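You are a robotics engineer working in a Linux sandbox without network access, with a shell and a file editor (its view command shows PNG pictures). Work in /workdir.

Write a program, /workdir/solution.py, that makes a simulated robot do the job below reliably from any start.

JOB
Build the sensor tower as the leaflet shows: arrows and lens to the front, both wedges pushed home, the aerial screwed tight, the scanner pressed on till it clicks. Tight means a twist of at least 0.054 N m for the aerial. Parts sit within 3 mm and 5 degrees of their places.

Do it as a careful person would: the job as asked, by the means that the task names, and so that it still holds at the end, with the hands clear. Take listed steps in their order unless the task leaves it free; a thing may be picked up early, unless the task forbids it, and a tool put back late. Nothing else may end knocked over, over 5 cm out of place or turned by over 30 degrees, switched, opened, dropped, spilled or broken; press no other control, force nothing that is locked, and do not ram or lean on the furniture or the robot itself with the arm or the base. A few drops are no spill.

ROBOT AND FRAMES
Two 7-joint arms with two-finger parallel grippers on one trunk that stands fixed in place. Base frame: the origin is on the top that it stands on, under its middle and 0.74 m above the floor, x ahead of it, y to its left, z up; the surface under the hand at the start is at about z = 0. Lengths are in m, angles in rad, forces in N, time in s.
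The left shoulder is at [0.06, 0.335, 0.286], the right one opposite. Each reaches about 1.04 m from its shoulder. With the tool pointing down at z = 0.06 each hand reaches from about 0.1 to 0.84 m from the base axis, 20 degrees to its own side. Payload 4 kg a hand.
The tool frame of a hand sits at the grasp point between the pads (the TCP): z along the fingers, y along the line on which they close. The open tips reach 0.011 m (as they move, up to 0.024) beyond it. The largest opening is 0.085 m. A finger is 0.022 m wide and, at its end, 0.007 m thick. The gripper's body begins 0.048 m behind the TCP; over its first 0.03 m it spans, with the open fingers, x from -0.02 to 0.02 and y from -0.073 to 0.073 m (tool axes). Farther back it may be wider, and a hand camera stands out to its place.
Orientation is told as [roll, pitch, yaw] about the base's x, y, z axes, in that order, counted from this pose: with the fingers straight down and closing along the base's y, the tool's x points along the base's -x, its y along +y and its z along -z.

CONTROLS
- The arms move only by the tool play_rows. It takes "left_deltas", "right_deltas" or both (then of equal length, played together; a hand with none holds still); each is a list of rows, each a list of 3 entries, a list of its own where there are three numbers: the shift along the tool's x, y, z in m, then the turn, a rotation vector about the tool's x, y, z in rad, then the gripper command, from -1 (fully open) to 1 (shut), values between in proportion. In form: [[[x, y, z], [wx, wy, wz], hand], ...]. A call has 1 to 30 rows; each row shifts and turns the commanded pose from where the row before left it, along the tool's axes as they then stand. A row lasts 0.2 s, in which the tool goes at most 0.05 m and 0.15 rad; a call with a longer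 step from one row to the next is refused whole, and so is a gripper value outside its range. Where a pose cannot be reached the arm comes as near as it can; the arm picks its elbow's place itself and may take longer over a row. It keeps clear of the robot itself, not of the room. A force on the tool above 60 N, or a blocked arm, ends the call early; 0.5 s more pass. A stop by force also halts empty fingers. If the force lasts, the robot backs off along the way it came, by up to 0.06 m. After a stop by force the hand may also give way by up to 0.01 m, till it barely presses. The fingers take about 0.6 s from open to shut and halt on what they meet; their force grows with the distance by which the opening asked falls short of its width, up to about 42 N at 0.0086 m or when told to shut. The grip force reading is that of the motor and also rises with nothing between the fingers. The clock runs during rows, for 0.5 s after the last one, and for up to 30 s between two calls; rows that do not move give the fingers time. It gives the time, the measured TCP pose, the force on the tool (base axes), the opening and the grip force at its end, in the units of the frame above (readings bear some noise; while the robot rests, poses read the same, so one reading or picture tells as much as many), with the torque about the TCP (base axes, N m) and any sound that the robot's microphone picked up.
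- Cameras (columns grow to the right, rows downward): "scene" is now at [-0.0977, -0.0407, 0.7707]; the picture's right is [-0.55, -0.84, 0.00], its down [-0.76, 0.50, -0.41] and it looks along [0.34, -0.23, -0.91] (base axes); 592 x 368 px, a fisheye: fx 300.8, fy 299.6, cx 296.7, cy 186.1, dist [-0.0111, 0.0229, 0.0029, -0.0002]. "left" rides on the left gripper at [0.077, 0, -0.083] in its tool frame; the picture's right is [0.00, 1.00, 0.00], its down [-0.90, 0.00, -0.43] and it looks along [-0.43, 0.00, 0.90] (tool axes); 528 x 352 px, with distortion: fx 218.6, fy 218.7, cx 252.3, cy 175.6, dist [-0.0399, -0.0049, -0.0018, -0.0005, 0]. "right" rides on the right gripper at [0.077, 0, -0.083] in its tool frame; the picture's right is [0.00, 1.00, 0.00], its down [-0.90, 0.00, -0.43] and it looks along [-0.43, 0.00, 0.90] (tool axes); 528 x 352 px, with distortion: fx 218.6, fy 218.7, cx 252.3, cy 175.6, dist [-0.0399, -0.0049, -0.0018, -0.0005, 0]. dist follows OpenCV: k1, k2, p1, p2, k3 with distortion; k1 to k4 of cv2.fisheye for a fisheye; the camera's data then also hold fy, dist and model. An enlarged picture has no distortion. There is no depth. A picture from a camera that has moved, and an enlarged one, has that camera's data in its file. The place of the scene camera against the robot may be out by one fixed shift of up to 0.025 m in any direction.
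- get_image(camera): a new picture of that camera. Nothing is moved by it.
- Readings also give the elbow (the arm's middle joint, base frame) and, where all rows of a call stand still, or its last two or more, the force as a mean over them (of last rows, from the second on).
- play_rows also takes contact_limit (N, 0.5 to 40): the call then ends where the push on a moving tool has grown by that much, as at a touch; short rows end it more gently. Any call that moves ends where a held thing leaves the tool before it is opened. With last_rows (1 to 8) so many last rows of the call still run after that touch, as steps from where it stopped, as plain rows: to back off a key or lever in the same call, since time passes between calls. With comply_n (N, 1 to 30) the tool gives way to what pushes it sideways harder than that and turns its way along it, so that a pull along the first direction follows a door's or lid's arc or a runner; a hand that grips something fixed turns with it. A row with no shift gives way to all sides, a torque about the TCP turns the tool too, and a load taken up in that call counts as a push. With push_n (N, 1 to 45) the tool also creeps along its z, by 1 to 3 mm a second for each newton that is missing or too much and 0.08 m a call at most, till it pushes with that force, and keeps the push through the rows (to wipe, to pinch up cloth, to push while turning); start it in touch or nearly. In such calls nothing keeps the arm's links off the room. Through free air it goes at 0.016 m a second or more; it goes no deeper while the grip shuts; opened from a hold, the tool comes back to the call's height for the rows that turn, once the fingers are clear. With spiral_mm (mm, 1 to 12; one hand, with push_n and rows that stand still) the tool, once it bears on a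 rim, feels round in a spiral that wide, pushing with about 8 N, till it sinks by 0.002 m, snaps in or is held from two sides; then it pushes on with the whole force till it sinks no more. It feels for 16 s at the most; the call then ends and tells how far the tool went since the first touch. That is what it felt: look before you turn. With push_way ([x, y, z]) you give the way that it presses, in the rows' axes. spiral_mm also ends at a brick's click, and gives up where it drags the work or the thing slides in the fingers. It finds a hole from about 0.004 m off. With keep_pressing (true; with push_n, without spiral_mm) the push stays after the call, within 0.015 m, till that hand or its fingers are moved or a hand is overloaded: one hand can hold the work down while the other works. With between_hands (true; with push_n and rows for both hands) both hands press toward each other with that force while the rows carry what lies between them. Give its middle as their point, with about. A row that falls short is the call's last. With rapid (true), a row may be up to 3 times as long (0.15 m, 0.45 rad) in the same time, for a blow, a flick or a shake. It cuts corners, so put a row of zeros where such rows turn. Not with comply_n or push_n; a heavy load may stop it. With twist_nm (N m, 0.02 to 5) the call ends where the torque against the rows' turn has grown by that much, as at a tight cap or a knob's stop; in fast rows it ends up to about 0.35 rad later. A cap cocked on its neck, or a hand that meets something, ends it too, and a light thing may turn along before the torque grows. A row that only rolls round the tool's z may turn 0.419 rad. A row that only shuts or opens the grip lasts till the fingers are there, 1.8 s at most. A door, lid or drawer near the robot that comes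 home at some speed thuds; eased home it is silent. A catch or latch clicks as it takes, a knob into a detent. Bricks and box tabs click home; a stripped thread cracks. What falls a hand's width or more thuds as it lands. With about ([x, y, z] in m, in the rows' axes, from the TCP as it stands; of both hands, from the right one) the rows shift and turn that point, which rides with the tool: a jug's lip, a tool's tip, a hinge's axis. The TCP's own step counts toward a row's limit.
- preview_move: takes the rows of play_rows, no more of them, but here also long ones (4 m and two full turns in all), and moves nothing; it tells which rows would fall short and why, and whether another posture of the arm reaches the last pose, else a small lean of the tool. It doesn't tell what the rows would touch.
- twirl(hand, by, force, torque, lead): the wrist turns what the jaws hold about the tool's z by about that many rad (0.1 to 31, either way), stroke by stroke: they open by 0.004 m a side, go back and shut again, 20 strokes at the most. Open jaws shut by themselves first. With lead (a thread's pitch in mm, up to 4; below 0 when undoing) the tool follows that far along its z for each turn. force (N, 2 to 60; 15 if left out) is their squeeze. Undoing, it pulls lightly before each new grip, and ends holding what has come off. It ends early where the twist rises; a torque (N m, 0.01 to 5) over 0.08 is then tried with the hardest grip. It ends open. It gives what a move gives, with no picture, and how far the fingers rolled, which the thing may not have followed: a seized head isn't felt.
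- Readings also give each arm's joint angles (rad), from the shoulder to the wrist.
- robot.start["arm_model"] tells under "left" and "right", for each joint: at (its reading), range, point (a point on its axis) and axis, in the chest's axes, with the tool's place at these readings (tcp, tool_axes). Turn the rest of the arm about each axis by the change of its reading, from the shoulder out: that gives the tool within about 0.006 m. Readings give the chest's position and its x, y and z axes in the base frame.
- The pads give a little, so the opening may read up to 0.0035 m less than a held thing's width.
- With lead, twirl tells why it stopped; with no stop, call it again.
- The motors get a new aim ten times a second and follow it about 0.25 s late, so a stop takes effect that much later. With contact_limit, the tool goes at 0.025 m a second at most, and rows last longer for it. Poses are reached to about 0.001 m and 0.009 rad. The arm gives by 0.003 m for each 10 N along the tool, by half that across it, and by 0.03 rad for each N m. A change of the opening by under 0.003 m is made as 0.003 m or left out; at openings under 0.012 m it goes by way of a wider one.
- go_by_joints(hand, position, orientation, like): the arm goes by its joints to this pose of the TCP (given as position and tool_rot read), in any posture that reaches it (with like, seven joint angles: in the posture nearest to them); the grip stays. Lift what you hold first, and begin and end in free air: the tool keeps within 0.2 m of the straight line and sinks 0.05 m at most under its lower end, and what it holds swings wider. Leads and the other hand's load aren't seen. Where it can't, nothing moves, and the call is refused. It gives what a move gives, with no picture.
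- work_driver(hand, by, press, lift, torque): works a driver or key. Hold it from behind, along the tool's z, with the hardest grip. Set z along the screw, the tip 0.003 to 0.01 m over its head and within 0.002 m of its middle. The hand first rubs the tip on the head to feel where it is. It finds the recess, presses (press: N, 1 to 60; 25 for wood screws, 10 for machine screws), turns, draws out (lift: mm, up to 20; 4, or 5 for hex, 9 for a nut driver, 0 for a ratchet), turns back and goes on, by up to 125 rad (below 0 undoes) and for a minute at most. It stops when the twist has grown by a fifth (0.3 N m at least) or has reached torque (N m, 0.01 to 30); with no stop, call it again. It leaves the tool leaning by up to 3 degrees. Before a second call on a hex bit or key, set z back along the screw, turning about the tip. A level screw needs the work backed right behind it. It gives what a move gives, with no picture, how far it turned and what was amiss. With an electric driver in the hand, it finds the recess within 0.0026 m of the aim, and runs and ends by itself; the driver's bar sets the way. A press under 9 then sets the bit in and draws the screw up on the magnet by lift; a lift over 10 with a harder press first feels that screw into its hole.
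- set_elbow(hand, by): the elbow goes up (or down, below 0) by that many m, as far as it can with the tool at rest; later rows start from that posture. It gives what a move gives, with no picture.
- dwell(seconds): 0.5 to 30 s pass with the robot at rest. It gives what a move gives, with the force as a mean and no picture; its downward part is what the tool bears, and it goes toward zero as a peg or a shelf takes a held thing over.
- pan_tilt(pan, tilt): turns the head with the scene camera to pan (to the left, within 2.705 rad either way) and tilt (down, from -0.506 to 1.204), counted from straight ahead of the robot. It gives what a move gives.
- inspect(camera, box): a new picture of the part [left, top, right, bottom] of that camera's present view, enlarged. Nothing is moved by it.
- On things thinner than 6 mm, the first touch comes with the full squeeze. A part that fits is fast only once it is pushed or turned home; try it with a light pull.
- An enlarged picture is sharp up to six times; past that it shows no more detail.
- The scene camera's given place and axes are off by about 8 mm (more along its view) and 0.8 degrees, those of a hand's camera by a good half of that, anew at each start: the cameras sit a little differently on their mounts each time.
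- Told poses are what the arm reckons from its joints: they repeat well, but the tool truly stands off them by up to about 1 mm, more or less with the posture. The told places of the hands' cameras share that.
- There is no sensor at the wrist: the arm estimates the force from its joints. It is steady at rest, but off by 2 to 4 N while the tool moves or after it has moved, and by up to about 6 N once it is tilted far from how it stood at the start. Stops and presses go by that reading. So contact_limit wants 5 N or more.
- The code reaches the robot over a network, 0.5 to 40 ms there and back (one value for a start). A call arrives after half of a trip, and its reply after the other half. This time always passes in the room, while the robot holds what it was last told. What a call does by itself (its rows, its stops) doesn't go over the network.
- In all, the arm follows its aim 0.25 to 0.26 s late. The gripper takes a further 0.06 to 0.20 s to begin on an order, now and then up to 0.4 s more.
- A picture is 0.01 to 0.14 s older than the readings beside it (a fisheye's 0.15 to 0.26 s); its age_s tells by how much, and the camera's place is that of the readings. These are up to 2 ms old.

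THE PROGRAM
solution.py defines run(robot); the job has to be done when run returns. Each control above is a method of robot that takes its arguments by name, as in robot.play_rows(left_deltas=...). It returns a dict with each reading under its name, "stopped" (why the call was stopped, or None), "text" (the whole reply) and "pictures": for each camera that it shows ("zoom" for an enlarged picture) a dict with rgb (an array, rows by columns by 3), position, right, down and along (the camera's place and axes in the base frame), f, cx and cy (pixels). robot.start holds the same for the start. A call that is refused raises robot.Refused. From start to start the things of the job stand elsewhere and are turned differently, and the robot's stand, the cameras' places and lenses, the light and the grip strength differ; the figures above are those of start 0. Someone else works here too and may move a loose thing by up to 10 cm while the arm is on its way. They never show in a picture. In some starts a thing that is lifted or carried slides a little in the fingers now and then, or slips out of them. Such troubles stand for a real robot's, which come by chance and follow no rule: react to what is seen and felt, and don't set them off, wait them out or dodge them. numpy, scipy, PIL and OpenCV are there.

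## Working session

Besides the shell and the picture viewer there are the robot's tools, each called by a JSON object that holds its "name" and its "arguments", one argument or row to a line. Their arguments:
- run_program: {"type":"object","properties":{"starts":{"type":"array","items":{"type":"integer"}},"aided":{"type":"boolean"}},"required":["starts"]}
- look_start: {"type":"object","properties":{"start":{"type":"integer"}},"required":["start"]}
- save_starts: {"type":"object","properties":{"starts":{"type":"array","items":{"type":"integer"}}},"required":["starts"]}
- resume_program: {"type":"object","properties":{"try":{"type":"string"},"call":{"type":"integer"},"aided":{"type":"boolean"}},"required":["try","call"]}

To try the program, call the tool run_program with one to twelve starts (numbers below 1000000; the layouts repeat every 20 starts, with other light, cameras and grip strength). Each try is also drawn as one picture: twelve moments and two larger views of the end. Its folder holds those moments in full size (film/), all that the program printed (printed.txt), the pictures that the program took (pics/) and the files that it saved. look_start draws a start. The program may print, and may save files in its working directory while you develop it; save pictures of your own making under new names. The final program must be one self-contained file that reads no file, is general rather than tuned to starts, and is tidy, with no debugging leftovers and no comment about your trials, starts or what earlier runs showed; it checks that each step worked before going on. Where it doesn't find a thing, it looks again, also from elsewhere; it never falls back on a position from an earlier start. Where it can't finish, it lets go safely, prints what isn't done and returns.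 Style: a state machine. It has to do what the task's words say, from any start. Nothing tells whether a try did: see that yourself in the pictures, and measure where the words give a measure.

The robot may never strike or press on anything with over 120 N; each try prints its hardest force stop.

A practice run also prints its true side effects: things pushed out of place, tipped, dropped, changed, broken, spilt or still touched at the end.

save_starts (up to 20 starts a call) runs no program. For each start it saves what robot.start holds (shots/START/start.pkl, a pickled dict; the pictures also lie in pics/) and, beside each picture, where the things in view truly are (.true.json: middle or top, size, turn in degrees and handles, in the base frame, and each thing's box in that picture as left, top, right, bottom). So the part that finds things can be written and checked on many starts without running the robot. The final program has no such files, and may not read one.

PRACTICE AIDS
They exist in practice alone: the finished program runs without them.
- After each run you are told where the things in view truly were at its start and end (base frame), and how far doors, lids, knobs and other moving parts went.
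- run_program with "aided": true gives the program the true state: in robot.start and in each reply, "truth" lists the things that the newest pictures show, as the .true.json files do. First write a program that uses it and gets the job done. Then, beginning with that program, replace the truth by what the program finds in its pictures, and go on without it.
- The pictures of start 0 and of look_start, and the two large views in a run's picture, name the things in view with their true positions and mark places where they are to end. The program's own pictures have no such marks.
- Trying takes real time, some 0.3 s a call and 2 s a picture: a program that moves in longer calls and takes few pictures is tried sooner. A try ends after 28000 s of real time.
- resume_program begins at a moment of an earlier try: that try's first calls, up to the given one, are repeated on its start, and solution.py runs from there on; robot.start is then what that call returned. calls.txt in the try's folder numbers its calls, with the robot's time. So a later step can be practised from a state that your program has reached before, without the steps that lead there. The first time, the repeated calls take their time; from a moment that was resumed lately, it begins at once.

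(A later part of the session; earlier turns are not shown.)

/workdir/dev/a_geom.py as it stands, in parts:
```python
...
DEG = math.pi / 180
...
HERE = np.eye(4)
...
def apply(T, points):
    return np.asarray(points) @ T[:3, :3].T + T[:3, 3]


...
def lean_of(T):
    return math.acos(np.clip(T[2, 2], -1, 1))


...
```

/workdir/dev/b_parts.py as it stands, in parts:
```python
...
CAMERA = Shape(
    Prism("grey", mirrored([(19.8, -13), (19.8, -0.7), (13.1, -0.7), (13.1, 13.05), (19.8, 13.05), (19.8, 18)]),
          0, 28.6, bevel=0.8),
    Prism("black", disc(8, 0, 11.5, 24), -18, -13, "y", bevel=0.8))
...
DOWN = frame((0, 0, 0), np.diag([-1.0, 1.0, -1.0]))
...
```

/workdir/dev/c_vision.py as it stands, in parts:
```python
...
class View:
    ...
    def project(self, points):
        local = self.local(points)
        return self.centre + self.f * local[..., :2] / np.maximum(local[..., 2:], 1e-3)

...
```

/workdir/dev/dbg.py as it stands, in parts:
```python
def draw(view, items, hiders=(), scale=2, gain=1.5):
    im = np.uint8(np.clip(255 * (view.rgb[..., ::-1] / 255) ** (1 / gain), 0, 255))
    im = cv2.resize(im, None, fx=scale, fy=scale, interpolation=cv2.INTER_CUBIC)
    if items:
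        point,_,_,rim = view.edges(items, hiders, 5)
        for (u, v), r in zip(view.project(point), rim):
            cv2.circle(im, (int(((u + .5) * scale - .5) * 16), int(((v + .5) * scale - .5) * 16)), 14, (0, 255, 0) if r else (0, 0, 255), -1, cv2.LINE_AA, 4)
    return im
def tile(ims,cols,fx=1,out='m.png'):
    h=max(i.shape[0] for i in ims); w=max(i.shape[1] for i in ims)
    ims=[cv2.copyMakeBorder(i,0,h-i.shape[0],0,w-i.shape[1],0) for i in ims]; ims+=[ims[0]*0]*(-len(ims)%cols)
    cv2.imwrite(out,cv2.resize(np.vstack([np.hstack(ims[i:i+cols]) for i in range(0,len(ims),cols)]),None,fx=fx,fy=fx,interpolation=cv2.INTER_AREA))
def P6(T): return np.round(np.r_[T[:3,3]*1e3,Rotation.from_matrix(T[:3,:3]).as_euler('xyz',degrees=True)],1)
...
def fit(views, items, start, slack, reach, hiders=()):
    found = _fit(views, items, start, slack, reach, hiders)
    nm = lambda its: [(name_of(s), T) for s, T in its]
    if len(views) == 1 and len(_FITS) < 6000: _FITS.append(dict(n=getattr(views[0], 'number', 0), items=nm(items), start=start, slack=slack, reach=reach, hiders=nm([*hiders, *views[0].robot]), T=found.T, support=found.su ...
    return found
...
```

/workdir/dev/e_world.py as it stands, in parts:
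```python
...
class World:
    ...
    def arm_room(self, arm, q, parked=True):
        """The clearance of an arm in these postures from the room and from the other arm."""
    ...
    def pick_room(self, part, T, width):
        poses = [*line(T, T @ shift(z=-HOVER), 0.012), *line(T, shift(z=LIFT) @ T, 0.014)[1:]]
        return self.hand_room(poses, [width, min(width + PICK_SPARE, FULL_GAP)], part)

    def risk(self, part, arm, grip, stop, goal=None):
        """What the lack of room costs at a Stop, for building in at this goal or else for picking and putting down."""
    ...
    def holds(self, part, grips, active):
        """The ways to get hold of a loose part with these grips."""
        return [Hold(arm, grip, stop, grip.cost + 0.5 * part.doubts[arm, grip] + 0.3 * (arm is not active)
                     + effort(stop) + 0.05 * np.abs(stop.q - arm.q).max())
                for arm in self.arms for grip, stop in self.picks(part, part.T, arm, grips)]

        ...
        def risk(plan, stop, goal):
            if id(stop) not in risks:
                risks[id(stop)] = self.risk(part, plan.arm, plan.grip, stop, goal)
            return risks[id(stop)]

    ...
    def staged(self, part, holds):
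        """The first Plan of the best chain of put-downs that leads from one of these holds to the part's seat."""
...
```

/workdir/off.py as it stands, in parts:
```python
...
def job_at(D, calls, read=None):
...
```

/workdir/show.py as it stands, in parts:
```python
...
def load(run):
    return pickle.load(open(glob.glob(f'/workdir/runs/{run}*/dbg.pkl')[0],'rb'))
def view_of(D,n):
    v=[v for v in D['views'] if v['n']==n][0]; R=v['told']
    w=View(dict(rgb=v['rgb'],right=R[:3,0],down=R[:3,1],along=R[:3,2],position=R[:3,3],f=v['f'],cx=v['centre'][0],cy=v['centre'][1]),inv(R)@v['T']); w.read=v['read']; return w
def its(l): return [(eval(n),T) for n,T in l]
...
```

{"name": "run_program", "arguments": {
  "starts": [108,113,114,116,118,119,101,103],
  "aided": true
}}

```text
start 108: the program ran to its end; ended at 1008 s after 459 calls; force stops 0; side effects: none; picture: runs/026_start108/film.png
truly, at the start (base frame, m): tower base middle [0.339, 0.088, 0.011], turned -91.0 degrees; gyro module middle [0.069, -0.085, 0.011], turned -110.0 degrees; tabbed side wall middle [0.381, 0.31, 0.07], turned -89.0 degrees; tabbed side wall middle [0.431, 0.311, 0.07], turned -89.0 degrees; notched front panel middle [0.281, 0.31, 0.047], turned -89.0 degrees; windowed rear panel middle [0.331, 0.31, 0.047], turned -89.0 degrees; camera middle [0.239, -0.09, 0.015], turned -4.0 degrees; roof plate middle [0.391, -0.164, 0.012], turned -86.0 degrees; wedge middle [0.226, -0.289, 0.013], turned -114.0 degrees; wedge middle [0.408, -0.308, 0.013], turned -97.0 degrees; laser scanner middle [0.161, 0.111, 0.024], turned -90.0 degrees; aerial middle [0.406, 0.219, 0.055], turned -89.0 degrees; leaflet middle [0.582, 0.037, 0.133], turned -89.0 degrees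; panel holder middle [0.356, 0.295, 0.017], turned -89.0 degrees
truly, at the end (base frame, m): tower base middle [0.338, 0.074, 0.011], turned -87.0 degrees; tabbed side wall middle [0.34, 0.029, 0.063], turned -177.0 degrees; tabbed side wall middle [0.336, 0.119, 0.063], turned -177.0 degrees; notched front panel middle [0.293, 0.072, 0.052], turned -88.0 degrees; windowed rear panel middle [0.383, 0.076, 0.052], turned -87.0 degrees; camera middle [0.287, 0.071, 0.071], turned -88.0 degrees; roof plate middle [0.337, 0.074, 0.099], turned -87.0 degrees; wedge middle [0.335, 0.121, 0.112], turned 93.0 degrees; wedge middle [0.339, 0.026, 0.112], turned -87.0 degrees; laser scanner middle [0.337, 0.074, 0.123], turned -93.0 degrees; aerial middle [0.386, 0.02, 0.145], turned -87.0 degrees
lift: INDUCED drop of the rear panel in lift
lift: INDUCED drop of the front panel in lift
sink: the tower isn't where it was
slide_in: the right wedge isn't seen in the hand
The tower is built.
calls 459 cpu 92

start 113: the program ran to its end; ended at 868 s after 403 calls; force stops 0; side effects: none; picture: runs/026_start113/film.png
truly, at the start (base frame, m): tower base middle [0.351, 0.005, 0.011], turned 1.0 degrees; gyro module middle [0.189, 0.098, 0.011], turned 1.0 degrees; tabbed side wall middle [0.377, 0.275, 0.07], turned -87.0 degrees; tabbed side wall middle [0.426, 0.277, 0.07], turned -87.0 degrees; notched front panel middle [0.277, 0.27, 0.047], turned -87.0 degrees; windowed rear panel middle [0.327, 0.273, 0.047], turned -87.0 degrees; camera middle [0.201, 0.006, 0.015], turned 172.0 degrees; roof plate middle [0.313, -0.208, 0.012], turned -68.0 degrees; wedge middle [0.414, -0.368, 0.013], turned -117.0 degrees; wedge middle [0.329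, -0.398, 0.013], turned -79.0 degrees; laser scanner middle [0.069, 0.072, 0.024], turned 180.0 degrees; aerial middle [0.406, 0.184, 0.055], turned -87.0 degrees; leaflet middle [0.582, -0.019, 0.133], turned -91.0 degrees; panel holder middle [0.352, 0.259, 0.017], turned -87.0 degrees
truly, at the end (base frame, m): tower base middle [0.352, 0.004, 0.011], turned 1.0 degrees; gyro module middle [0.352, 0.005, 0.028], turned 1.0 degrees; tabbed side wall middle [0.398, 0.005, 0.063], turned -89.0 degrees; tabbed side wall middle [0.308, 0.003, 0.063], turned -89.0 degrees; notched front panel middle [0.353, -0.041, 0.052], turned -179.0 degrees; windowed rear panel middle [0.352, 0.049, 0.052], turned -179.0 degrees; camera middle [0.354, -0.046, 0.071], turned 1.0 degrees; roof plate middle [0.353, 0.004, 0.099], turned 1.0 degrees; wedge middle [0.305, 0.003, 0.112], turned -179.0 degrees; wedge middle [0.4, 0.005, 0.112], turned 1.0 degrees; laser scanner middle [0.353, 0.004, 0.123], turned -104.0 degrees; aerial middle [0.408, 0.051, 0.145], turned -117.0 degrees
lift: INDUCED drop of the front panel in lift
lift: the hand was stopped: stopped in row 7 (right hand): the held thing left the tool; the commanded pose is now the measured one
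The tower is built.
calls 403 cpu 66

start 114: the program ran to its end; ended at 684 s after 319 calls; force stops 0; side effects: none; picture: runs/026_start114/film.png
truly, at the start (base frame, m): tower base middle [0.29, 0.045, 0.011], turned -90.0 degrees; gyro module middle [0.141, -0.067, 0.011], turned 134.0 degrees; tabbed side wall middle [0.372, 0.287, 0.07], turned -87.0 degrees; tabbed side wall middle [0.422, 0.289, 0.07], turned -87.0 degrees; notched front panel middle [0.272, 0.282, 0.047], turned -87.0 degrees; windowed rear panel middle [0.322, 0.284, 0.047], turned -87.0 degrees; camera middle [0.271, -0.145, 0.015], turned 44.0 degrees; roof plate middle [0.375, -0.17, 0.012], turned -90.0 degrees; wedge middle [0.254, -0.289, 0.013], turned -109.0 degrees; wedge middle [0.351, -0.331, 0.013], turned -53.0 degrees; laser scanner middle [0.153, 0.153, 0.024], turned -68.0 degrees; aerial middle [0.402, 0.196, 0.055], turned -87.0 degrees; leaflet middle [0.584, 0.045, 0.133], turned -90.0 degrees; panel holder middle [0.348, 0.271, 0.017], turned -87.0 degrees
truly, at the end (base frame, m): tower base middle [0.289, 0.044, 0.011], turned -90.0 degrees; gyro module middle [0.289, 0.044, 0.028], turned -90.0 degrees; tabbed side wall middle [0.289, 0.0, 0.063], turned 180.0 degrees; tabbed side wall middle [0.289, 0.089, 0.063], turned -180.0 degrees; notched front panel middle [0.244, 0.045, 0.052], turned -90.0 degrees; windowed rear panel middle [0.334, 0.045, 0.052], turned -90.0 degrees; camera middle [0.238, 0.044, 0.071], turned -90.0 degrees; roof plate middle [0.288, 0.045, 0.099], turned -90.0 degrees; wedge middle [0.289, -0.003, 0.112], turned -90.0 degrees; wedge middle [0.288, 0.093, 0.112], turned 91.0 degrees; laser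 scanner middle [0.288, 0.045, 0.123], turned -102.0 degrees; aerial middle [0.334, -0.011, 0.145], turned -133.0 degrees
The tower is built.
calls 319 cpu 39

start 116: the program ran to its end; ended at 1612 s after 536 calls; force stops 0; side effects: none; picture: runs/026_start116/film.png
truly, at the start (base frame, m): tower base middle [0.243, 0.114, 0.011], turned -3.0 degrees; gyro module middle [-0.012, 0.105, 0.011], turned 70.0 degrees; tabbed side wall middle [0.28, 0.361, 0.07], turned -89.0 degrees; tabbed side wall middle [0.33, 0.362, 0.07], turned -89.0 degrees; notched front panel middle [0.18, 0.359, 0.047], turned -89.0 degrees; windowed rear panel middle [0.23, 0.36, 0.047], turned -89.0 degrees; camera middle [0.047, -0.126, 0.015], turned -145.0 degrees; roof plate middle [0.234, -0.112, 0.012], turned -73.0 degrees; wedge middle [0.179, -0.297, 0.013], turned -82.0 degrees; wedge middle [0.291, -0.291, 0.013], turned -60.0 degrees; laser scanner middle [0.014, 0.216, 0.024], turned -67.0 degrees; aerial middle [0.307, 0.269, 0.055], turned -89.0 degrees; leaflet middle [0.474, 0.116, 0.133], turned -91.0 degrees; panel holder middle [0.255, 0.345, 0.017], turned -89.0 degrees
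truly, at the end (base frame, m): tower base middle [0.245, 0.129, 0.011], turned -4.0 degrees; gyro module middle [0.246, 0.129, 0.028], turned -4.0 degrees; tabbed side wall middle [0.29, 0.125, 0.063], turned -94.0 degrees; tabbed side wall middle [0.2, 0.131, 0.063], turned -94.0 degrees; notched front panel middle [0.371, 0.083, 0.026], turned -90.0 degrees; windowed rear panel middle [0.249, 0.173, 0.052], turned 176.0 degrees; camera middle [0.047, -0.126, 0.015], turned -145.0 degrees; roof plate middle [0.234, -0.112, 0.012], turned -73.0 degrees; wedge middle [0.179, -0.297, 0.013], turned -82.0 degrees; wedge middle [0.291, -0.291, 0.013], turned -60.0 degrees; laser scanner middle [0.014, 0.216, 0.024], turned -67.0 degrees; aerial middle [0.307, 0.269, 0.055], turned -86.0 degrees
lower: INDUCED drop of the gyro module in lower
lift: INDUCED drop of the left wall in lift
carry: INDUCED drop of the right wall in carry
carry: INDUCED drop of the front panel in carry
choose: there is no way to take the front panel
choose: there is no way to take the front panel
choose: there is no way to take the front panel
choose: there is no way to take the front panel
choose: there is no way to take the front panel
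choose: there is no way to take the front panel
choose: there is no way to take the front panel
choose: there is no way to take the front panel
choose: there is no way to take the front panel
choose: there is no way to take the front panel
choose: there is no way to take the front panel
choose: there is no way to take the front panel
Not done: front panel, camera, roof, left wedge, right wedge, aerial, scanner
calls 536 cpu 459

start 118: the program ran to its end; ended at 770 s after 354 calls; force stops 0; side effects: none; picture: runs/026_start118/film.png
truly, at the start (base frame, m): tower base middle [0.29, 0.075, 0.011], turned -87.0 degrees; gyro module middle [0.1, 0.031, 0.011], turned -160.0 degrees; tabbed side wall middle [0.371, 0.371, 0.07], turned -92.0 degrees; tabbed side wall middle [0.421, 0.37, 0.07], turned -92.0 degrees; notched front panel middle [0.271, 0.375, 0.047], turned -92.0 degrees; windowed rear panel middle [0.321, 0.373, 0.047], turned -92.0 degrees; camera middle [0.185, -0.134, 0.015], turned -154.0 degrees; roof plate middle [0.375, -0.12, 0.012], turned -90.0 degrees; wedge middle [0.437, -0.245, 0.013], turned -95.0 degrees; wedge middle [0.244, -0.224, 0.013], turned -86.0 degrees; laser scanner middle [0.184, 0.279, 0.024], turned -63.0 degrees; aerial middle [0.393, 0.279, 0.055], turned -92.0 degrees; leaflet middle [0.568, 0.087, 0.133], turned -92.0 degrees; panel holder middle [0.346, 0.357, 0.017], turned -92.0 degrees
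truly, at the end (base frame, m): tower base middle [0.29, 0.077, 0.011], turned -87.0 degrees; tabbed side wall middle [0.292, 0.032, 0.063], turned -177.0 degrees; tabbed side wall middle [0.287, 0.122, 0.063], turned -177.0 degrees; notched front panel middle [0.245, 0.075, 0.052], turned -87.0 degrees; windowed rear panel middle [0.335, 0.08, 0.052], turned -87.0 degrees; camera middle [0.24, 0.074, 0.071], turned -87.0 degrees; roof plate middle [0.289, 0.077, 0.099], turned -87.0 degrees; wedge middle [0.286, 0.125, 0.112], turned 93.0 degrees; wedge middle [0.292, 0.03, 0.112], turned -87.0 degrees; laser scanner middle [0.289, 0.077, 0.123], turned -112.0 degrees; aerial middle [0.339, 0.024, 0.145], turned -144.0 degrees
grasp: the gyro module isn't between the fingers
The tower is built.
calls 354 cpu 52

start 119: the program ran to its end; ended at 1192 s after 526 calls; force stops 0; side effects: none; picture: runs/026_start119/film.png
truly, at the start (base frame, m): tower base middle [0.273, 0.075, 0.011], turned -86.0 degrees; gyro module middle [0.216, -0.133, 0.011], turned 93.0 degrees; tabbed side wall middle [0.323, 0.316, 0.07], turned -108.0 degrees; tabbed side wall middle [0.371, 0.301, 0.07], turned -108.0 degrees; notched front panel middle [0.228, 0.347, 0.047], turned -108.0 degrees; windowed rear panel middle [0.276, 0.331, 0.047], turned -108.0 degrees; camera middle [0.111, -0.023, 0.015], turned -112.0 degrees; roof plate middle [0.34, -0.127, 0.012], turned -87.0 degrees; wedge middle [0.23, -0.276, 0.013], turned -116.0 degrees; wedge middle [0.212, -0.345, 0.013], turned -97.0 degrees; laser scanner middle [0.047, 0.136, 0.024], turned -137.0 degrees; aerial middle [0.319, 0.221, 0.055], turned -108.0 degrees; leaflet middle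 [0.534, 0.045, 0.133], turned -90.0 degrees; panel holder middle [0.295, 0.309, 0.017], turned -108.0 degrees
truly, at the end (base frame, m): tower base middle [0.273, 0.075, 0.011], turned -85.0 degrees; tabbed side wall middle [0.276, 0.031, 0.063], turned -175.0 degrees; tabbed side wall middle [0.268, 0.12, 0.063], turned -175.0 degrees; notched front panel middle [0.228, 0.072, 0.052], turned -85.0 degrees; windowed rear panel middle [0.317, 0.079, 0.052], turned -85.0 degrees; camera middle [0.222, 0.071, 0.071], turned -85.0 degrees; roof plate middle [0.272, 0.076, 0.099], turned -85.0 degrees; wedge middle [0.268, 0.124, 0.112], turned 95.0 degrees; wedge middle [0.275, 0.028, 0.112], turned -85.0 degrees; laser scanner middle [0.272, 0.076, 0.123], turned -148.0 degrees; aerial middle [0.322, 0.024, 0.145], turned -158.0 degrees
lift: INDUCED drop of the right wall in lift
carry: INDUCED drop of the front panel in carry
lift: INDUCED drop of the left wedge in lift
approach: the left wedge isn't where it was
The tower is built.
calls 525 cpu 111

start 101: the program ran to its end; ended at 1504 s after 564 calls; force stops 0; side effects: none; picture: runs/026_start101/film.png
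truly, at the start (base frame, m): tower base middle [0.251, 0.092, 0.011], turned -102.0 degrees; gyro module middle [0.0, 0.116, 0.011], turned 135.0 degrees; tabbed side wall middle [0.269, 0.354, 0.07], turned -94.0 degrees; tabbed side wall middle [0.318, 0.351, 0.07], turned -94.0 degrees; notched front panel middle [0.169, 0.361, 0.047], turned -94.0 degrees; windowed rear panel middle [0.219, 0.358, 0.047], turned -94.0 degrees; camera middle [0.087, -0.083, 0.015], turned 111.0 degrees; roof plate middle [0.253, -0.117, 0.012], turned -91.0 degrees; wedge middle [0.217, -0.293, 0.013], turned -88.0 degrees; wedge middle [0.347, -0.202, 0.013], turned -80.0 degrees; laser scanner middle [0.082, 0.103, 0.024], turned -77.0 degrees; aerial middle [0.287, 0.261, 0.055], turned -94.0 degrees; leaflet middle [0.478, 0.017, 0.133], turned -92.0 degrees; panel holder middle [0.243, 0.341, 0.017], turned -94.0 degrees
truly, at the end (base frame, m): tower base middle [0.252, 0.091, 0.011], turned -102.0 degrees; tabbed side wall middle [0.242, 0.047, 0.063], turned 168.0 degrees; tabbed side wall middle [0.261, 0.135, 0.063], turned 168.0 degrees; notched front panel middle [0.208, 0.101, 0.052], turned -102.0 degrees; windowed rear panel middle [0.296, 0.082, 0.052], turned -102.0 degrees; camera middle [0.202, 0.102, 0.071], turned 78.0 degrees; roof plate middle [0.251, 0.091, 0.099], turned -102.0 degrees; wedge middle [0.241, 0.045, 0.112], turned -102.0 degrees; wedge middle [0.261, 0.139, 0.112], turned 78.0 degrees; laser scanner middle [0.251, 0.091, 0.123], turned -117.0 degrees; aerial middle [0.285, 0.027, 0.145], turned -71.0 degrees
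carry: INDUCED drop of the front panel in carry
approach: the front panel isn't where it was
carry: the arm was stopped: stopped (right hand): the held thing left the tool; the commanded pose is now the measured one
choose: there is no way to take the camera
The tower is built.
calls 563 cpu 187

start 103: the program ran to its end; ended at 881 s after 380 calls; force stops 0; side effects: none; picture: runs/026_start103/film.png
truly, at the start (base frame, m): tower base middle [0.276, 0.034, 0.011], turned -94.0 degrees; gyro module middle [0.081, 0.046, 0.011], turned 120.0 degrees; tabbed side wall middle [0.379, 0.325, 0.07], turned -87.0 degrees; tabbed side wall middle [0.429, 0.327, 0.07], turned -87.0 degrees; notched front panel middle [0.28, 0.32, 0.047], turned -87.0 degrees; windowed rear panel middle [0.33, 0.322, 0.047], turned -87.0 degrees; camera middle [0.079, -0.098, 0.015], turned 135.0 degrees; roof plate middle [0.371, -0.173, 0.012], turned -99.0 degrees; wedge middle [0.322, -0.317, 0.013], turned -118.0 degrees; wedge middle [0.261, -0.246, 0.013], turned -95.0 degrees; laser scanner middle [0.191, 0.2, 0.024], turned -101.0 degrees; aerial middle [0.409, 0.234, 0.055], turned -87.0 degrees; panel holder middle [0.355, 0.309, 0.017], turned -87.0 degrees; leaflet middle [0.572, -0.026, 0.133], turned -92.0 degrees
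truly, at the end (base frame, m): tower base middle [0.275, 0.035, 0.011], turned -93.0 degrees; tabbed side wall middle [0.272, -0.01, 0.063], turned 176.0 degrees; tabbed side wall middle [0.277, 0.08, 0.063], turned 177.0 degrees; notched front panel middle [0.23, 0.038, 0.052], turned -93.0 degrees; windowed rear panel middle [0.319, 0.032, 0.052], turned -93.0 degrees; camera middle [0.223, 0.039, 0.071], turned -93.0 degrees; roof plate middle [0.275, 0.035, 0.099], turned -93.0 degrees; wedge middle [0.277, 0.083, 0.112], turned 87.0 degrees; wedge middle [0.272, -0.012, 0.112], turned -93.0 degrees; laser scanner middle [0.275, 0.035, 0.123], turned -105.0 degrees; aerial middle [0.318, -0.023, 0.145], turned -47.0 degrees
lift: INDUCED drop of the right wedge in lift
The tower is built.
calls 380 cpu 67
```

```bash
cd /workdir && grep -n "^==\|^!!\|found\|finer\|hunt" runs/026_start101/notes.txt | sed -n '/camera/,$p' | awk '/roof/{exit}1' | cut -c1-220 | head -70
```

```text
709:== approach camera call 337 t=926.8
718:== grasp camera call 342 t=946.5
729:== lift camera call 347 t=953.9
732:== carry camera call 348 t=957.2
734:!! the arm was stopped: stopped (right hand): the held thing left the tool; the commanded pose is now the measured one
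737:== recover camera call 350 t=960.3
742:== survey camera call 352 t=964.8
757:== choose camera call 360 t=971.1
758:== search camera call 360 t=971.1
768:   hunt [1.81 1.77 1.46 1.33 1.32 1.26 1.18 1.14] 20
769:   finer [((1.8), array([163.3, -68.1,  28. , 179.4,   0.3, 132.8])), ((1.83), array([163.4, -68.1,  28. , 180. ,   0. , 132.6]))]
770:   found [163. -68.  14.] 180 truth [([0.162, -0.068, 0.015], 180)]
771:== search camera call 367 t=992.1
781:   hunt [1.8  1.8  1.28 1.28 1.22 1.08 0.93 0.9 ] 20
782:   finer [((1.81), array([162.9, -67.9,  29.5, 179.6,   0.1, 132.7])), ((1.81), array([163. , -67.9,  29.5, 180. ,   0. , 132.7]))]
783:   found [163. -68.  15.] 180 truth [([0.162, -0.068, 0.015], 180)]
784:== choose camera call 374 t=1023.8
785:!! there is no way to take the camera
788:== recover camera call 375 t=1023.8
789:== survey camera call 375 t=1023.8
804:== choose camera call 383 t=1042.5
805:== search camera call 383 t=1042.5
815:   hunt [1.77 1.73 1.71 1.33 1.29 1.18 1.17 1.15] 20
816:   finer [((1.79), array([163.7, -67.7,  -0.1,   1.4,  -0.4, -47.2])), ((1.76), array([163.2, -68. ,  -0.2,   0. ,  -0. , -47. ]))]
817:   found [163. -68.  14.] 0 truth [([0.162, -0.068, 0.015], 180)]
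818:== search camera call 390 t=1063.5
828:   hunt [1.79 1.79 1.24 1.23 1.21 1.12 1.11 0.94] 20
829:   finer [((1.79), array([162.8, -67.8,   1.2,   0.2,   0.1, -47.2])), ((1.8), array([162.7, -67.9,   1.2,   0. ,   0. , -47.2]))]
830:   found [163. -68.  16.] 0 truth [([0.162, -0.068, 0.015], 180)]
831:== choose camera call 397 t=1094.4
832:== approach camera call 397 t=1094.4
840:== grasp camera call 401 t=1110.1
851:== lift camera call 406 t=1117.2
854:== carry camera call 407 t=1120.5
857:== lower camera call 409 t=1126.3
878:== sink camera call 416 t=1133.2
881:== release camera call 417 t=1138.5
886:== verify camera call 419 t=1142.9
890:== choose camera call 420 t=1142.9
```

View /workdir/runs/026_start101/film.png

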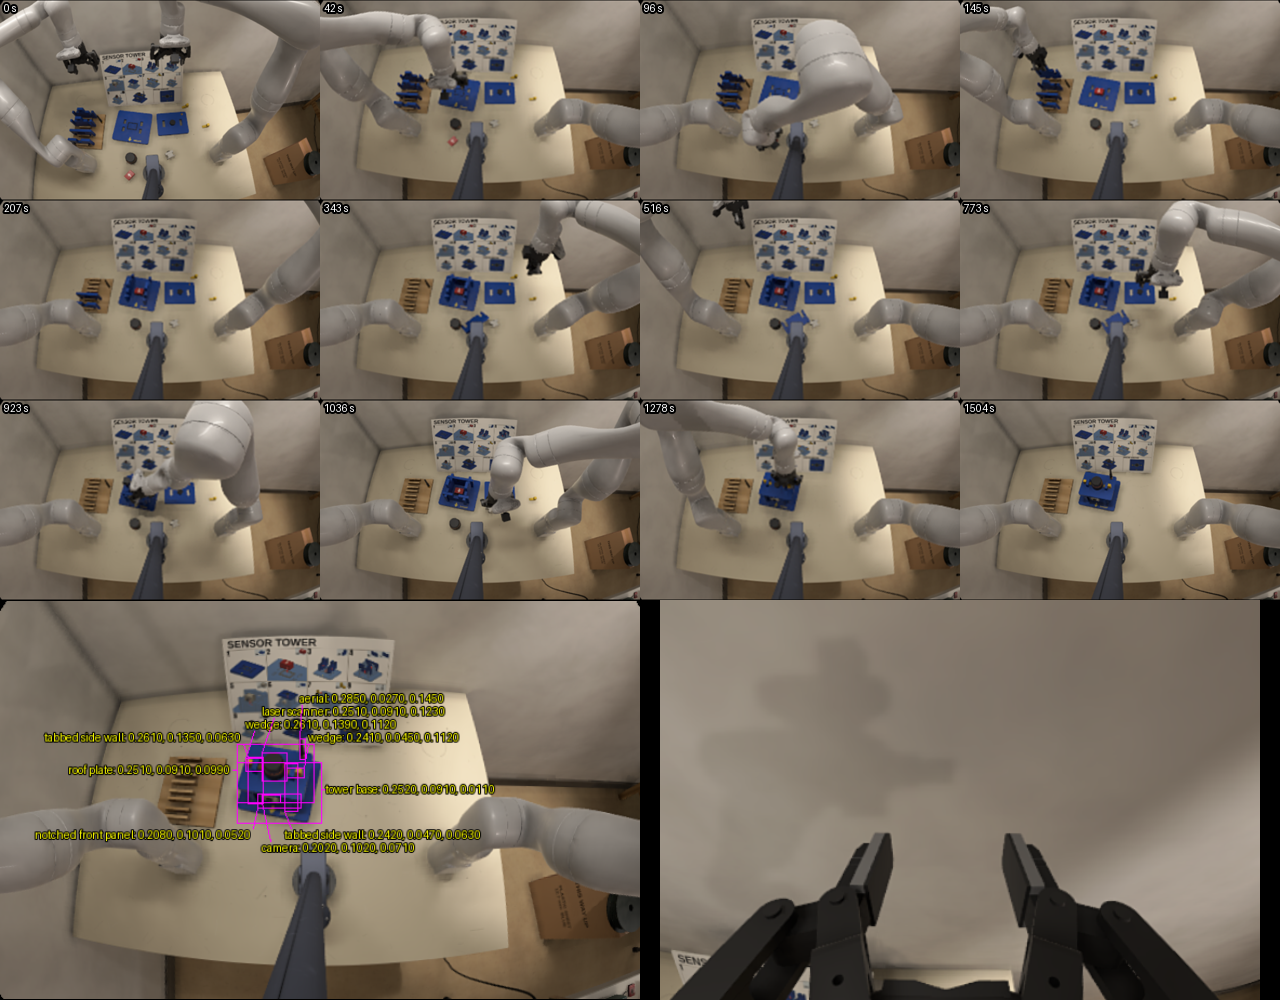

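```bash
cd /workdir && sed -n '758,832p' runs/026_start101/notes.txt | grep view | cut -c1-80; cat show.py; cat off.py
```

```text
      #362 view right f=376
      #363 view right f=295
      #365 view right f=308
      #367 view right f=307
      #369 view right f=294
      #370 view right f=547
      #372 view right f=550
      #374 view right f=607
      #377 view scene f=362
      #378 view scene f=846
      #379 view scene f=932
      #380 view scene f=816
      #381 view scene f=944
      #382 view scene f=1015
      #383 view scene f=923
      #385 view right f=349
      #386 view right f=307
      #388 view right f=308
      #390 view right f=349
      #392 view right f=293
      #393 view right f=547
      #395 view right f=547
      #397 view right f=607
# usage: show.py RUN view[:k,k] ...   draws the last (or given) fits on these views
import sys,os,pickle
os.environ['OFFLINE']='1'
def load_code():
    for f in ['hdr','a_geom','b_parts','c_vision','d_arm','e_world','f_sight','g_job','dbg']: exec(open(f'/workdir/dev/{f}.py').read(),globals())
load_code()
import glob
def load(run):
    return pickle.load(open(glob.glob(f'/workdir/runs/{run}*/dbg.pkl')[0],'rb'))
def view_of(D,n):
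    v=[v for v in D['views'] if v['n']==n][0]; R=v['told']
    w=View(dict(rgb=v['rgb'],right=R[:3,0],down=R[:3,1],along=R[:3,2],position=R[:3,3],f=v['f'],cx=v['centre'][0],cy=v['centre'][1]),inv(R)@v['T']); w.read=v['read']; return w
def its(l): return [(eval(n),T) for n,T in l]
if __name__=='__main__':
    D=load(sys.argv[1]); ims=[]; args=sys.argv[2:]; fx=1; cols=2
    for a in args:
        if a[0]=='x': fx=float(a[1:]); continue
        if a[0]=='c': cols=int(a[1:]); continue
        n,_,ks=a.partition(':'); n=int(n); v=view_of(D,n); F=[f for f in D['fits'] if f['n']==n]
        if ks=='-': F=[]
        elif ks: F=[F[int(k)] for k in ks.split(',')]
        else:
            b={}
            for f in F:
                k=tuple(x for x,_ in f['items'])
                if k not in b or f['support']>b[k]['support']: b[k]=f
            F=list(b.values())
        im=draw(v,[])
        for f in F:
            p,_,_,rim=v.edges(placed(its(f['items']),f['T']),its(f['hiders']),5)
            for (x,y),r in zip(v.project(p),rim): cv2.circle(im,(int(((x+.5)*2-.5)*16),int(((y+.5)*2-.5)*16)),16,(0,255,0) if r else (0,0,255),-1,cv2.LINE_AA,4)
        cv2.putText(im,str(n),(10,40),0,1.2,(0,255,255),2); ims.append(im)
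    tile(ims,min(cols,len(ims)),fx*.75,'/workdir/m.png')
def strip(D,n,fits,half=70,scale=3):
    """narrow crops round the held part, raw and with the given fits"""
    v=view_of(D,n); out=[]
    for f in [None]+fits:
        im=draw(v,[],scale=scale,gain=2.0)
        if f:
            p,_,_,rim=v.edges(placed(its(f['items']),f['T']),its(f['hiders']),3)
            for (x,y),r in zip(v.project(p),rim): cv2.circle(im,(int(((x+.5)*scale-.5)*16),int(((y+.5)*scale-.5)*16)),16,(0,255,0) if r else (0,0,255),-1,cv2.LINE_AA,4)
        c=im.shape[1]//2; out.append(im[:,c-half:c+half].copy()); cv2.putText(out[-1],str(n),(5,30),0,.8,(0,255,255),2)
    return out
# offline helper: rebuild a Job at a `choose` snapshot
exec(open('/workdir/show.py').read().split("if __name__")[0])
class FakeRobot:
    class Refused(Exception): pass
def job_at(D, calls, read=None):
    r=FakeRobot(); r.start=D['start']; job=Job(r)
    s=[s for s in D['states'] if s['calls']==calls][-1]
    vars(job.world).update(s['world']); vars(job.sight).update(s['sight'])
    for p,d in zip(job.world.parts,s['parts']): vars(p).update(d)
    for a,d in zip(job.arms,s['arms']): vars(a).update(d)
    job.arm={a.name:a for a in job.arms}.get(s['arm'])
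    v=[v for v in D['views'] if v['n']<=(read or calls)][-1]; job.link.reply=v['read']
    return job
```

```bash
cd /workdir && python show.py 026_start101 370:- 372:- 374:- 393:- c2 x0.8; grep -n "view" runs/026_start101/notes.txt | awk -F: '$1>709 && $1<732'
```

```text
715:      #342 view right f=621
723:      #345 view right f=407
```

View /workdir/m.png

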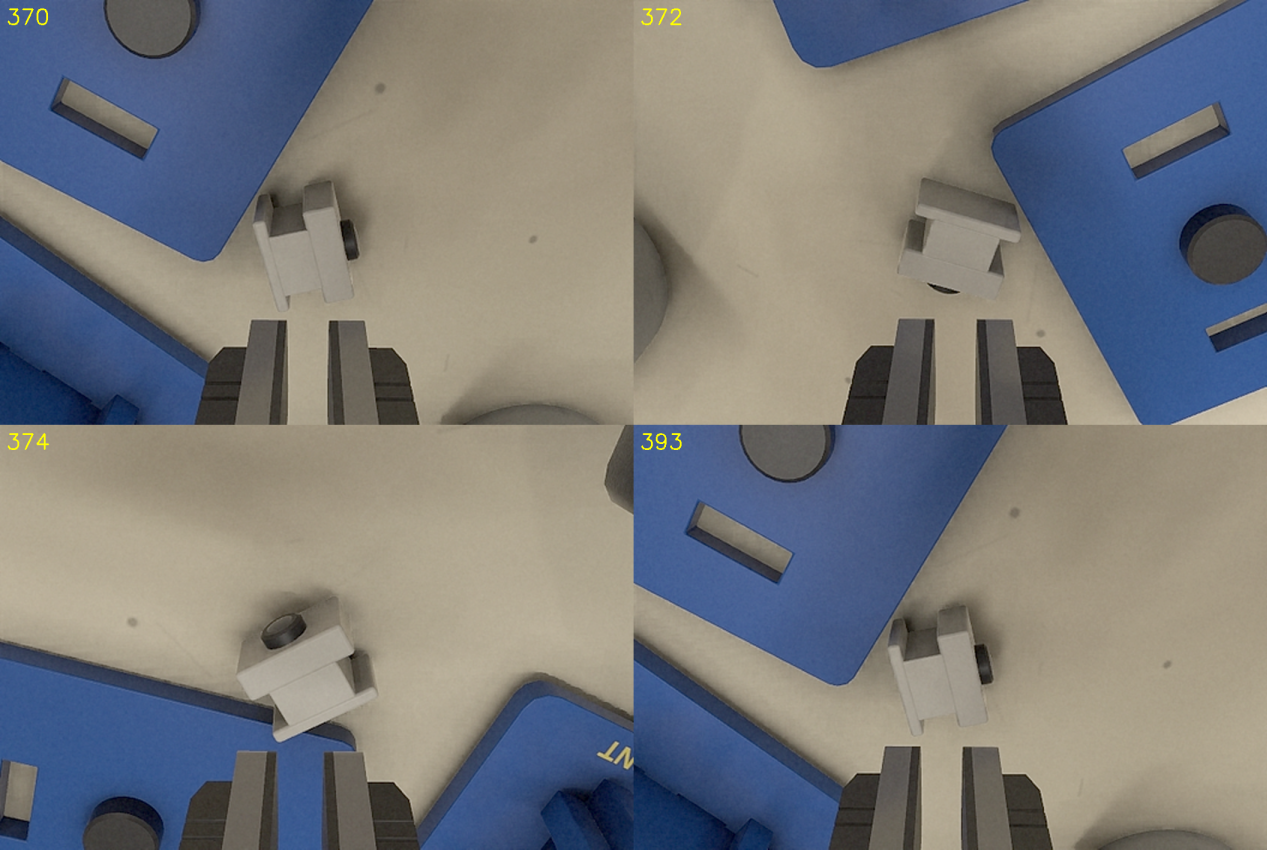

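```bash
cd /workdir && cat > t36.py <<'E'
exec(open('/workdir/off.py').read())
D=load('026_start101')
H=[h for h in D['hunts'] if h['name']=='camera']
ims=[]
for h in (H[1],H[3]):
    views=[view_of(D,n) for n in h['views']]
    for v,r in zip(views,h['robot']): v.robot=its(r)
    T=h['T']
    for v in views:
        T2=fit([v],[(CAMERA,HERE)],T,[0.0005]*3+[0.01]*3,0.001,its(h['things'])).T
        im=draw(v,[(CAMERA,T2)],scale=4); c=np.int32(v.project(apply(T,CAMERA.middle))*4)
        ims.append(im[c[1]-250:c[1]+250,c[0]-250:c[0]+250])
tile(ims,3,0.85)
E
python t36.py
```

```text
(no output)
```

View /workdir/m.png

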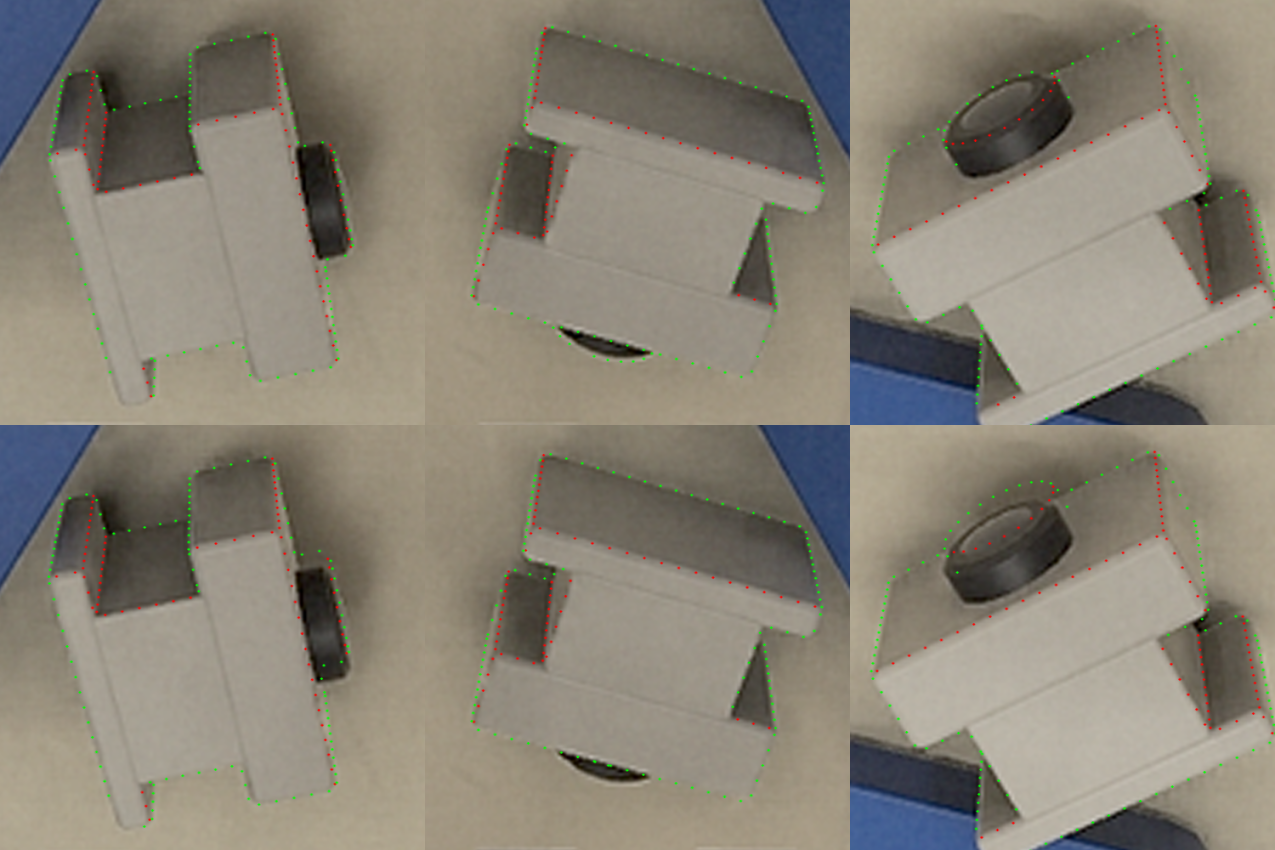

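```bash
cd /workdir && cat > t37.py <<'E'
exec(open('/workdir/off.py').read())
import time
D=load(sys.argv[1]); job=job_at(D,int(sys.argv[2])); w=job.world
part=next(p for p in w.parts if not p.done); print(part.name,P6(part.T),'base',P6(w.base))
k=part.kind
print(len(k.grips),len(k.all_grips))
H=w.holds(part,k.all_grips,job.arm); print('holds',len(H))
for h in sorted(H,key=lambda h:h.cost):
    r=w.risk(part,h.arm,h.grip,h.pick)
    print(h.arm.name,np.round(h.grip.touch*1e3),h.grip.width,P6(h.grip.T),'lean',round(lean_of(h.pick.T@DOWN)/DEG),round(h.cost,2),round(r,2),'hand',round(w.pick_room(part,h.pick.T,h.grip.width)*1e3,1),'links',round(w.arm_room(h.arm,h.pick.postures)*1e3))
t=time.time(); p=w.staged(part,H); print(p and (p.arm.name,P6(p.goal.T)),time.time()-t)
E
python t37.py 026_start101 374 | cut -c1-170 | head -40; grep -n "^== choose front" runs/026_start116/notes.txt | head -5;  grep "found" runs/026_start116/notes.txt | tail -3
```

```text
camera [163.  -67.9  29.5 180.    0.  132.7] base [ 252.4   91.2   -0.2   -0.1   -0.1 -101.8]
14 110
holds 27
right [ 0. -3. 14.] 0.0396 [  0.   -3.    1.5   0.    0.  -90. ] lean 0 0.47 inf hand -1.4 links 30
right [ 0. -3. 14.] 0.0396 [ 0.  -3.   1.5  0.   0.  90. ] lean 0 0.56 inf hand -1.4 links 30
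left [ 0. -3. 14.] 0.0396 [  0.   -3.    1.5   0.    0.  -90. ] lean 0 0.8 inf hand -1.4 links 30
left [ 0. -3. 14.] 0.0396 [ 0.  -3.   1.5  0.   0.  90. ] lean 0 0.84 inf hand -1.4 links 30
right [ 0. -3. 14.] 0.0396 [  0.    0.3   1.9   0.  -15.   90. ] lean 15 1.22 inf hand -0.3 links 30
left [ 0. -3. 14.] 0.0396 [ -0.   -6.3   1.9   0.  -15.  -90. ] lean 15 1.46 inf hand -1.7 links 30
left [ 0. -3. 14.] 0.0396 [  0.    0.3   1.9   0.  -15.   90. ] lean 15 1.46 inf hand -0.3 links 30
left [ 0. -3. 14.] 0.0396 [  0.    0.3   1.9   0.   15.  -90. ] lean 15 1.5 inf hand -1.0 links 30
left [ 0. -3. 14.] 0.0396 [-0.  -6.3  1.9  0.  15.  90. ] lean 15 1.51 inf hand -1.7 links 30
right [ 0. -3. 14.] 0.0396 [  0.    4.9   0.6   0.  -30.   90. ] lean 30 1.63 inf hand -19.1 links 30
right [ 0. -3. 14.] 0.0396 [  0.    0.3   1.9   0.   15.  -90. ] lean 15 1.63 inf hand -1.0 links 30
left [ 0. -3. 14.] 0.0396 [ -0.  -10.4   1.5  -0.  -30.  -90. ] lean 30 1.86 inf hand 1.3 links -3
left [ 0. -3. 14.] 0.0396 [  0.    4.9   0.6   0.  -30.   90. ] lean 30 1.87 inf hand -19.1 links 30
left [ 0. -3. 14.] 0.0396 [ -0.  -10.4   1.5  -0.   30.   90. ] lean 30 1.92 inf hand 1.3 links -3
left [ 0. -3. 14.] 0.0396 [  0.    4.9   0.6   0.   30.  -90. ] lean 30 1.94 inf hand -1.1 links 30
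right [ 0. -3. 14.] 0.0396 [  0.    8.2   3.1   0.  -45.   90. ] lean 45 1.99 inf hand -28.7 links 26
right [ 0. -3. 14.] 0.0396 [  0.    4.9   0.6   0.   30.  -90. ] lean 30 2.05 inf hand -1.1 links 30
left [ 0. -3. 14.] 0.0396 [  0.    8.2   3.1   0.  -45.   90. ] lean 45 2.24 inf hand -28.7 links 26
left [ 0. -3. 14.] 0.0396 [ -0.  -14.2   3.1  -0.  -45.  -90. ] lean 45 2.26 inf hand -19.2 links -5
left [ 0. -3. 14.] 0.0396 [ -0.  -14.2   3.1  -0.   45.   90. ] lean 45 2.31 inf hand -19.2 links -5
right [ 0. -3. 14.] 0.0396 [  0.    8.2   3.1   0.   45.  -90. ] lean 45 2.42 inf hand -15.7 links 30
left [ 0. -3. 14.] 0.0396 [  0.    8.2   3.1   0.   45.  -90. ] lean 45 2.81 inf hand -15.7 links 30
right [ 0. -3. 14.] 0.0396 [  0.   11.6   5.9   0.  -60.   90. ] lean 60 3.12 inf hand -31.9 links -10
left [ 0. -3. 14.] 0.0396 [  0.   11.6   5.9   0.  -60.   90. ] lean 60 3.39 inf hand -31.9 links -10
left [ 0. -3. 14.] 0.0396 [ -0.  -17.6   5.9  -0.  -60.  -90. ] lean 60 3.4 inf hand -20.4 links -14
left [ 0. -3. 14.] 0.0396 [ -0.  -17.6   5.9   0.   60.   90. ] lean 60 3.45 inf hand -13.9 links -14
right [ 0. -3. 14.] 0.0396 [  0.   11.6   5.9   0.   60.  -90. ] lean 60 3.57 inf hand -31.9 links 19
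None 5.398001670837402
583:== choose front panel call 267 t=600.9
610:== choose front panel call 281 t=653.5
633:== choose front panel call 290 t=689.1
660:== choose front panel call 304 t=742.1
683:== choose front panel call 313 t=777.5
   found [372.  83.  26.] 51 truth [([0.371, 0.083, 0.026], 51), ([0.249, 0.173, 0.052], 0)]
   found [372.  83.  26.] 50 truth [([0.371, 0.083, 0.026], 51), ([0.249, 0.173, 0.052], 0)]
   found [372.  83.  27.] 50 truth [([0.371, 0.083, 0.026], 51), ([0.249, 0.173, 0.052], 0)]
```

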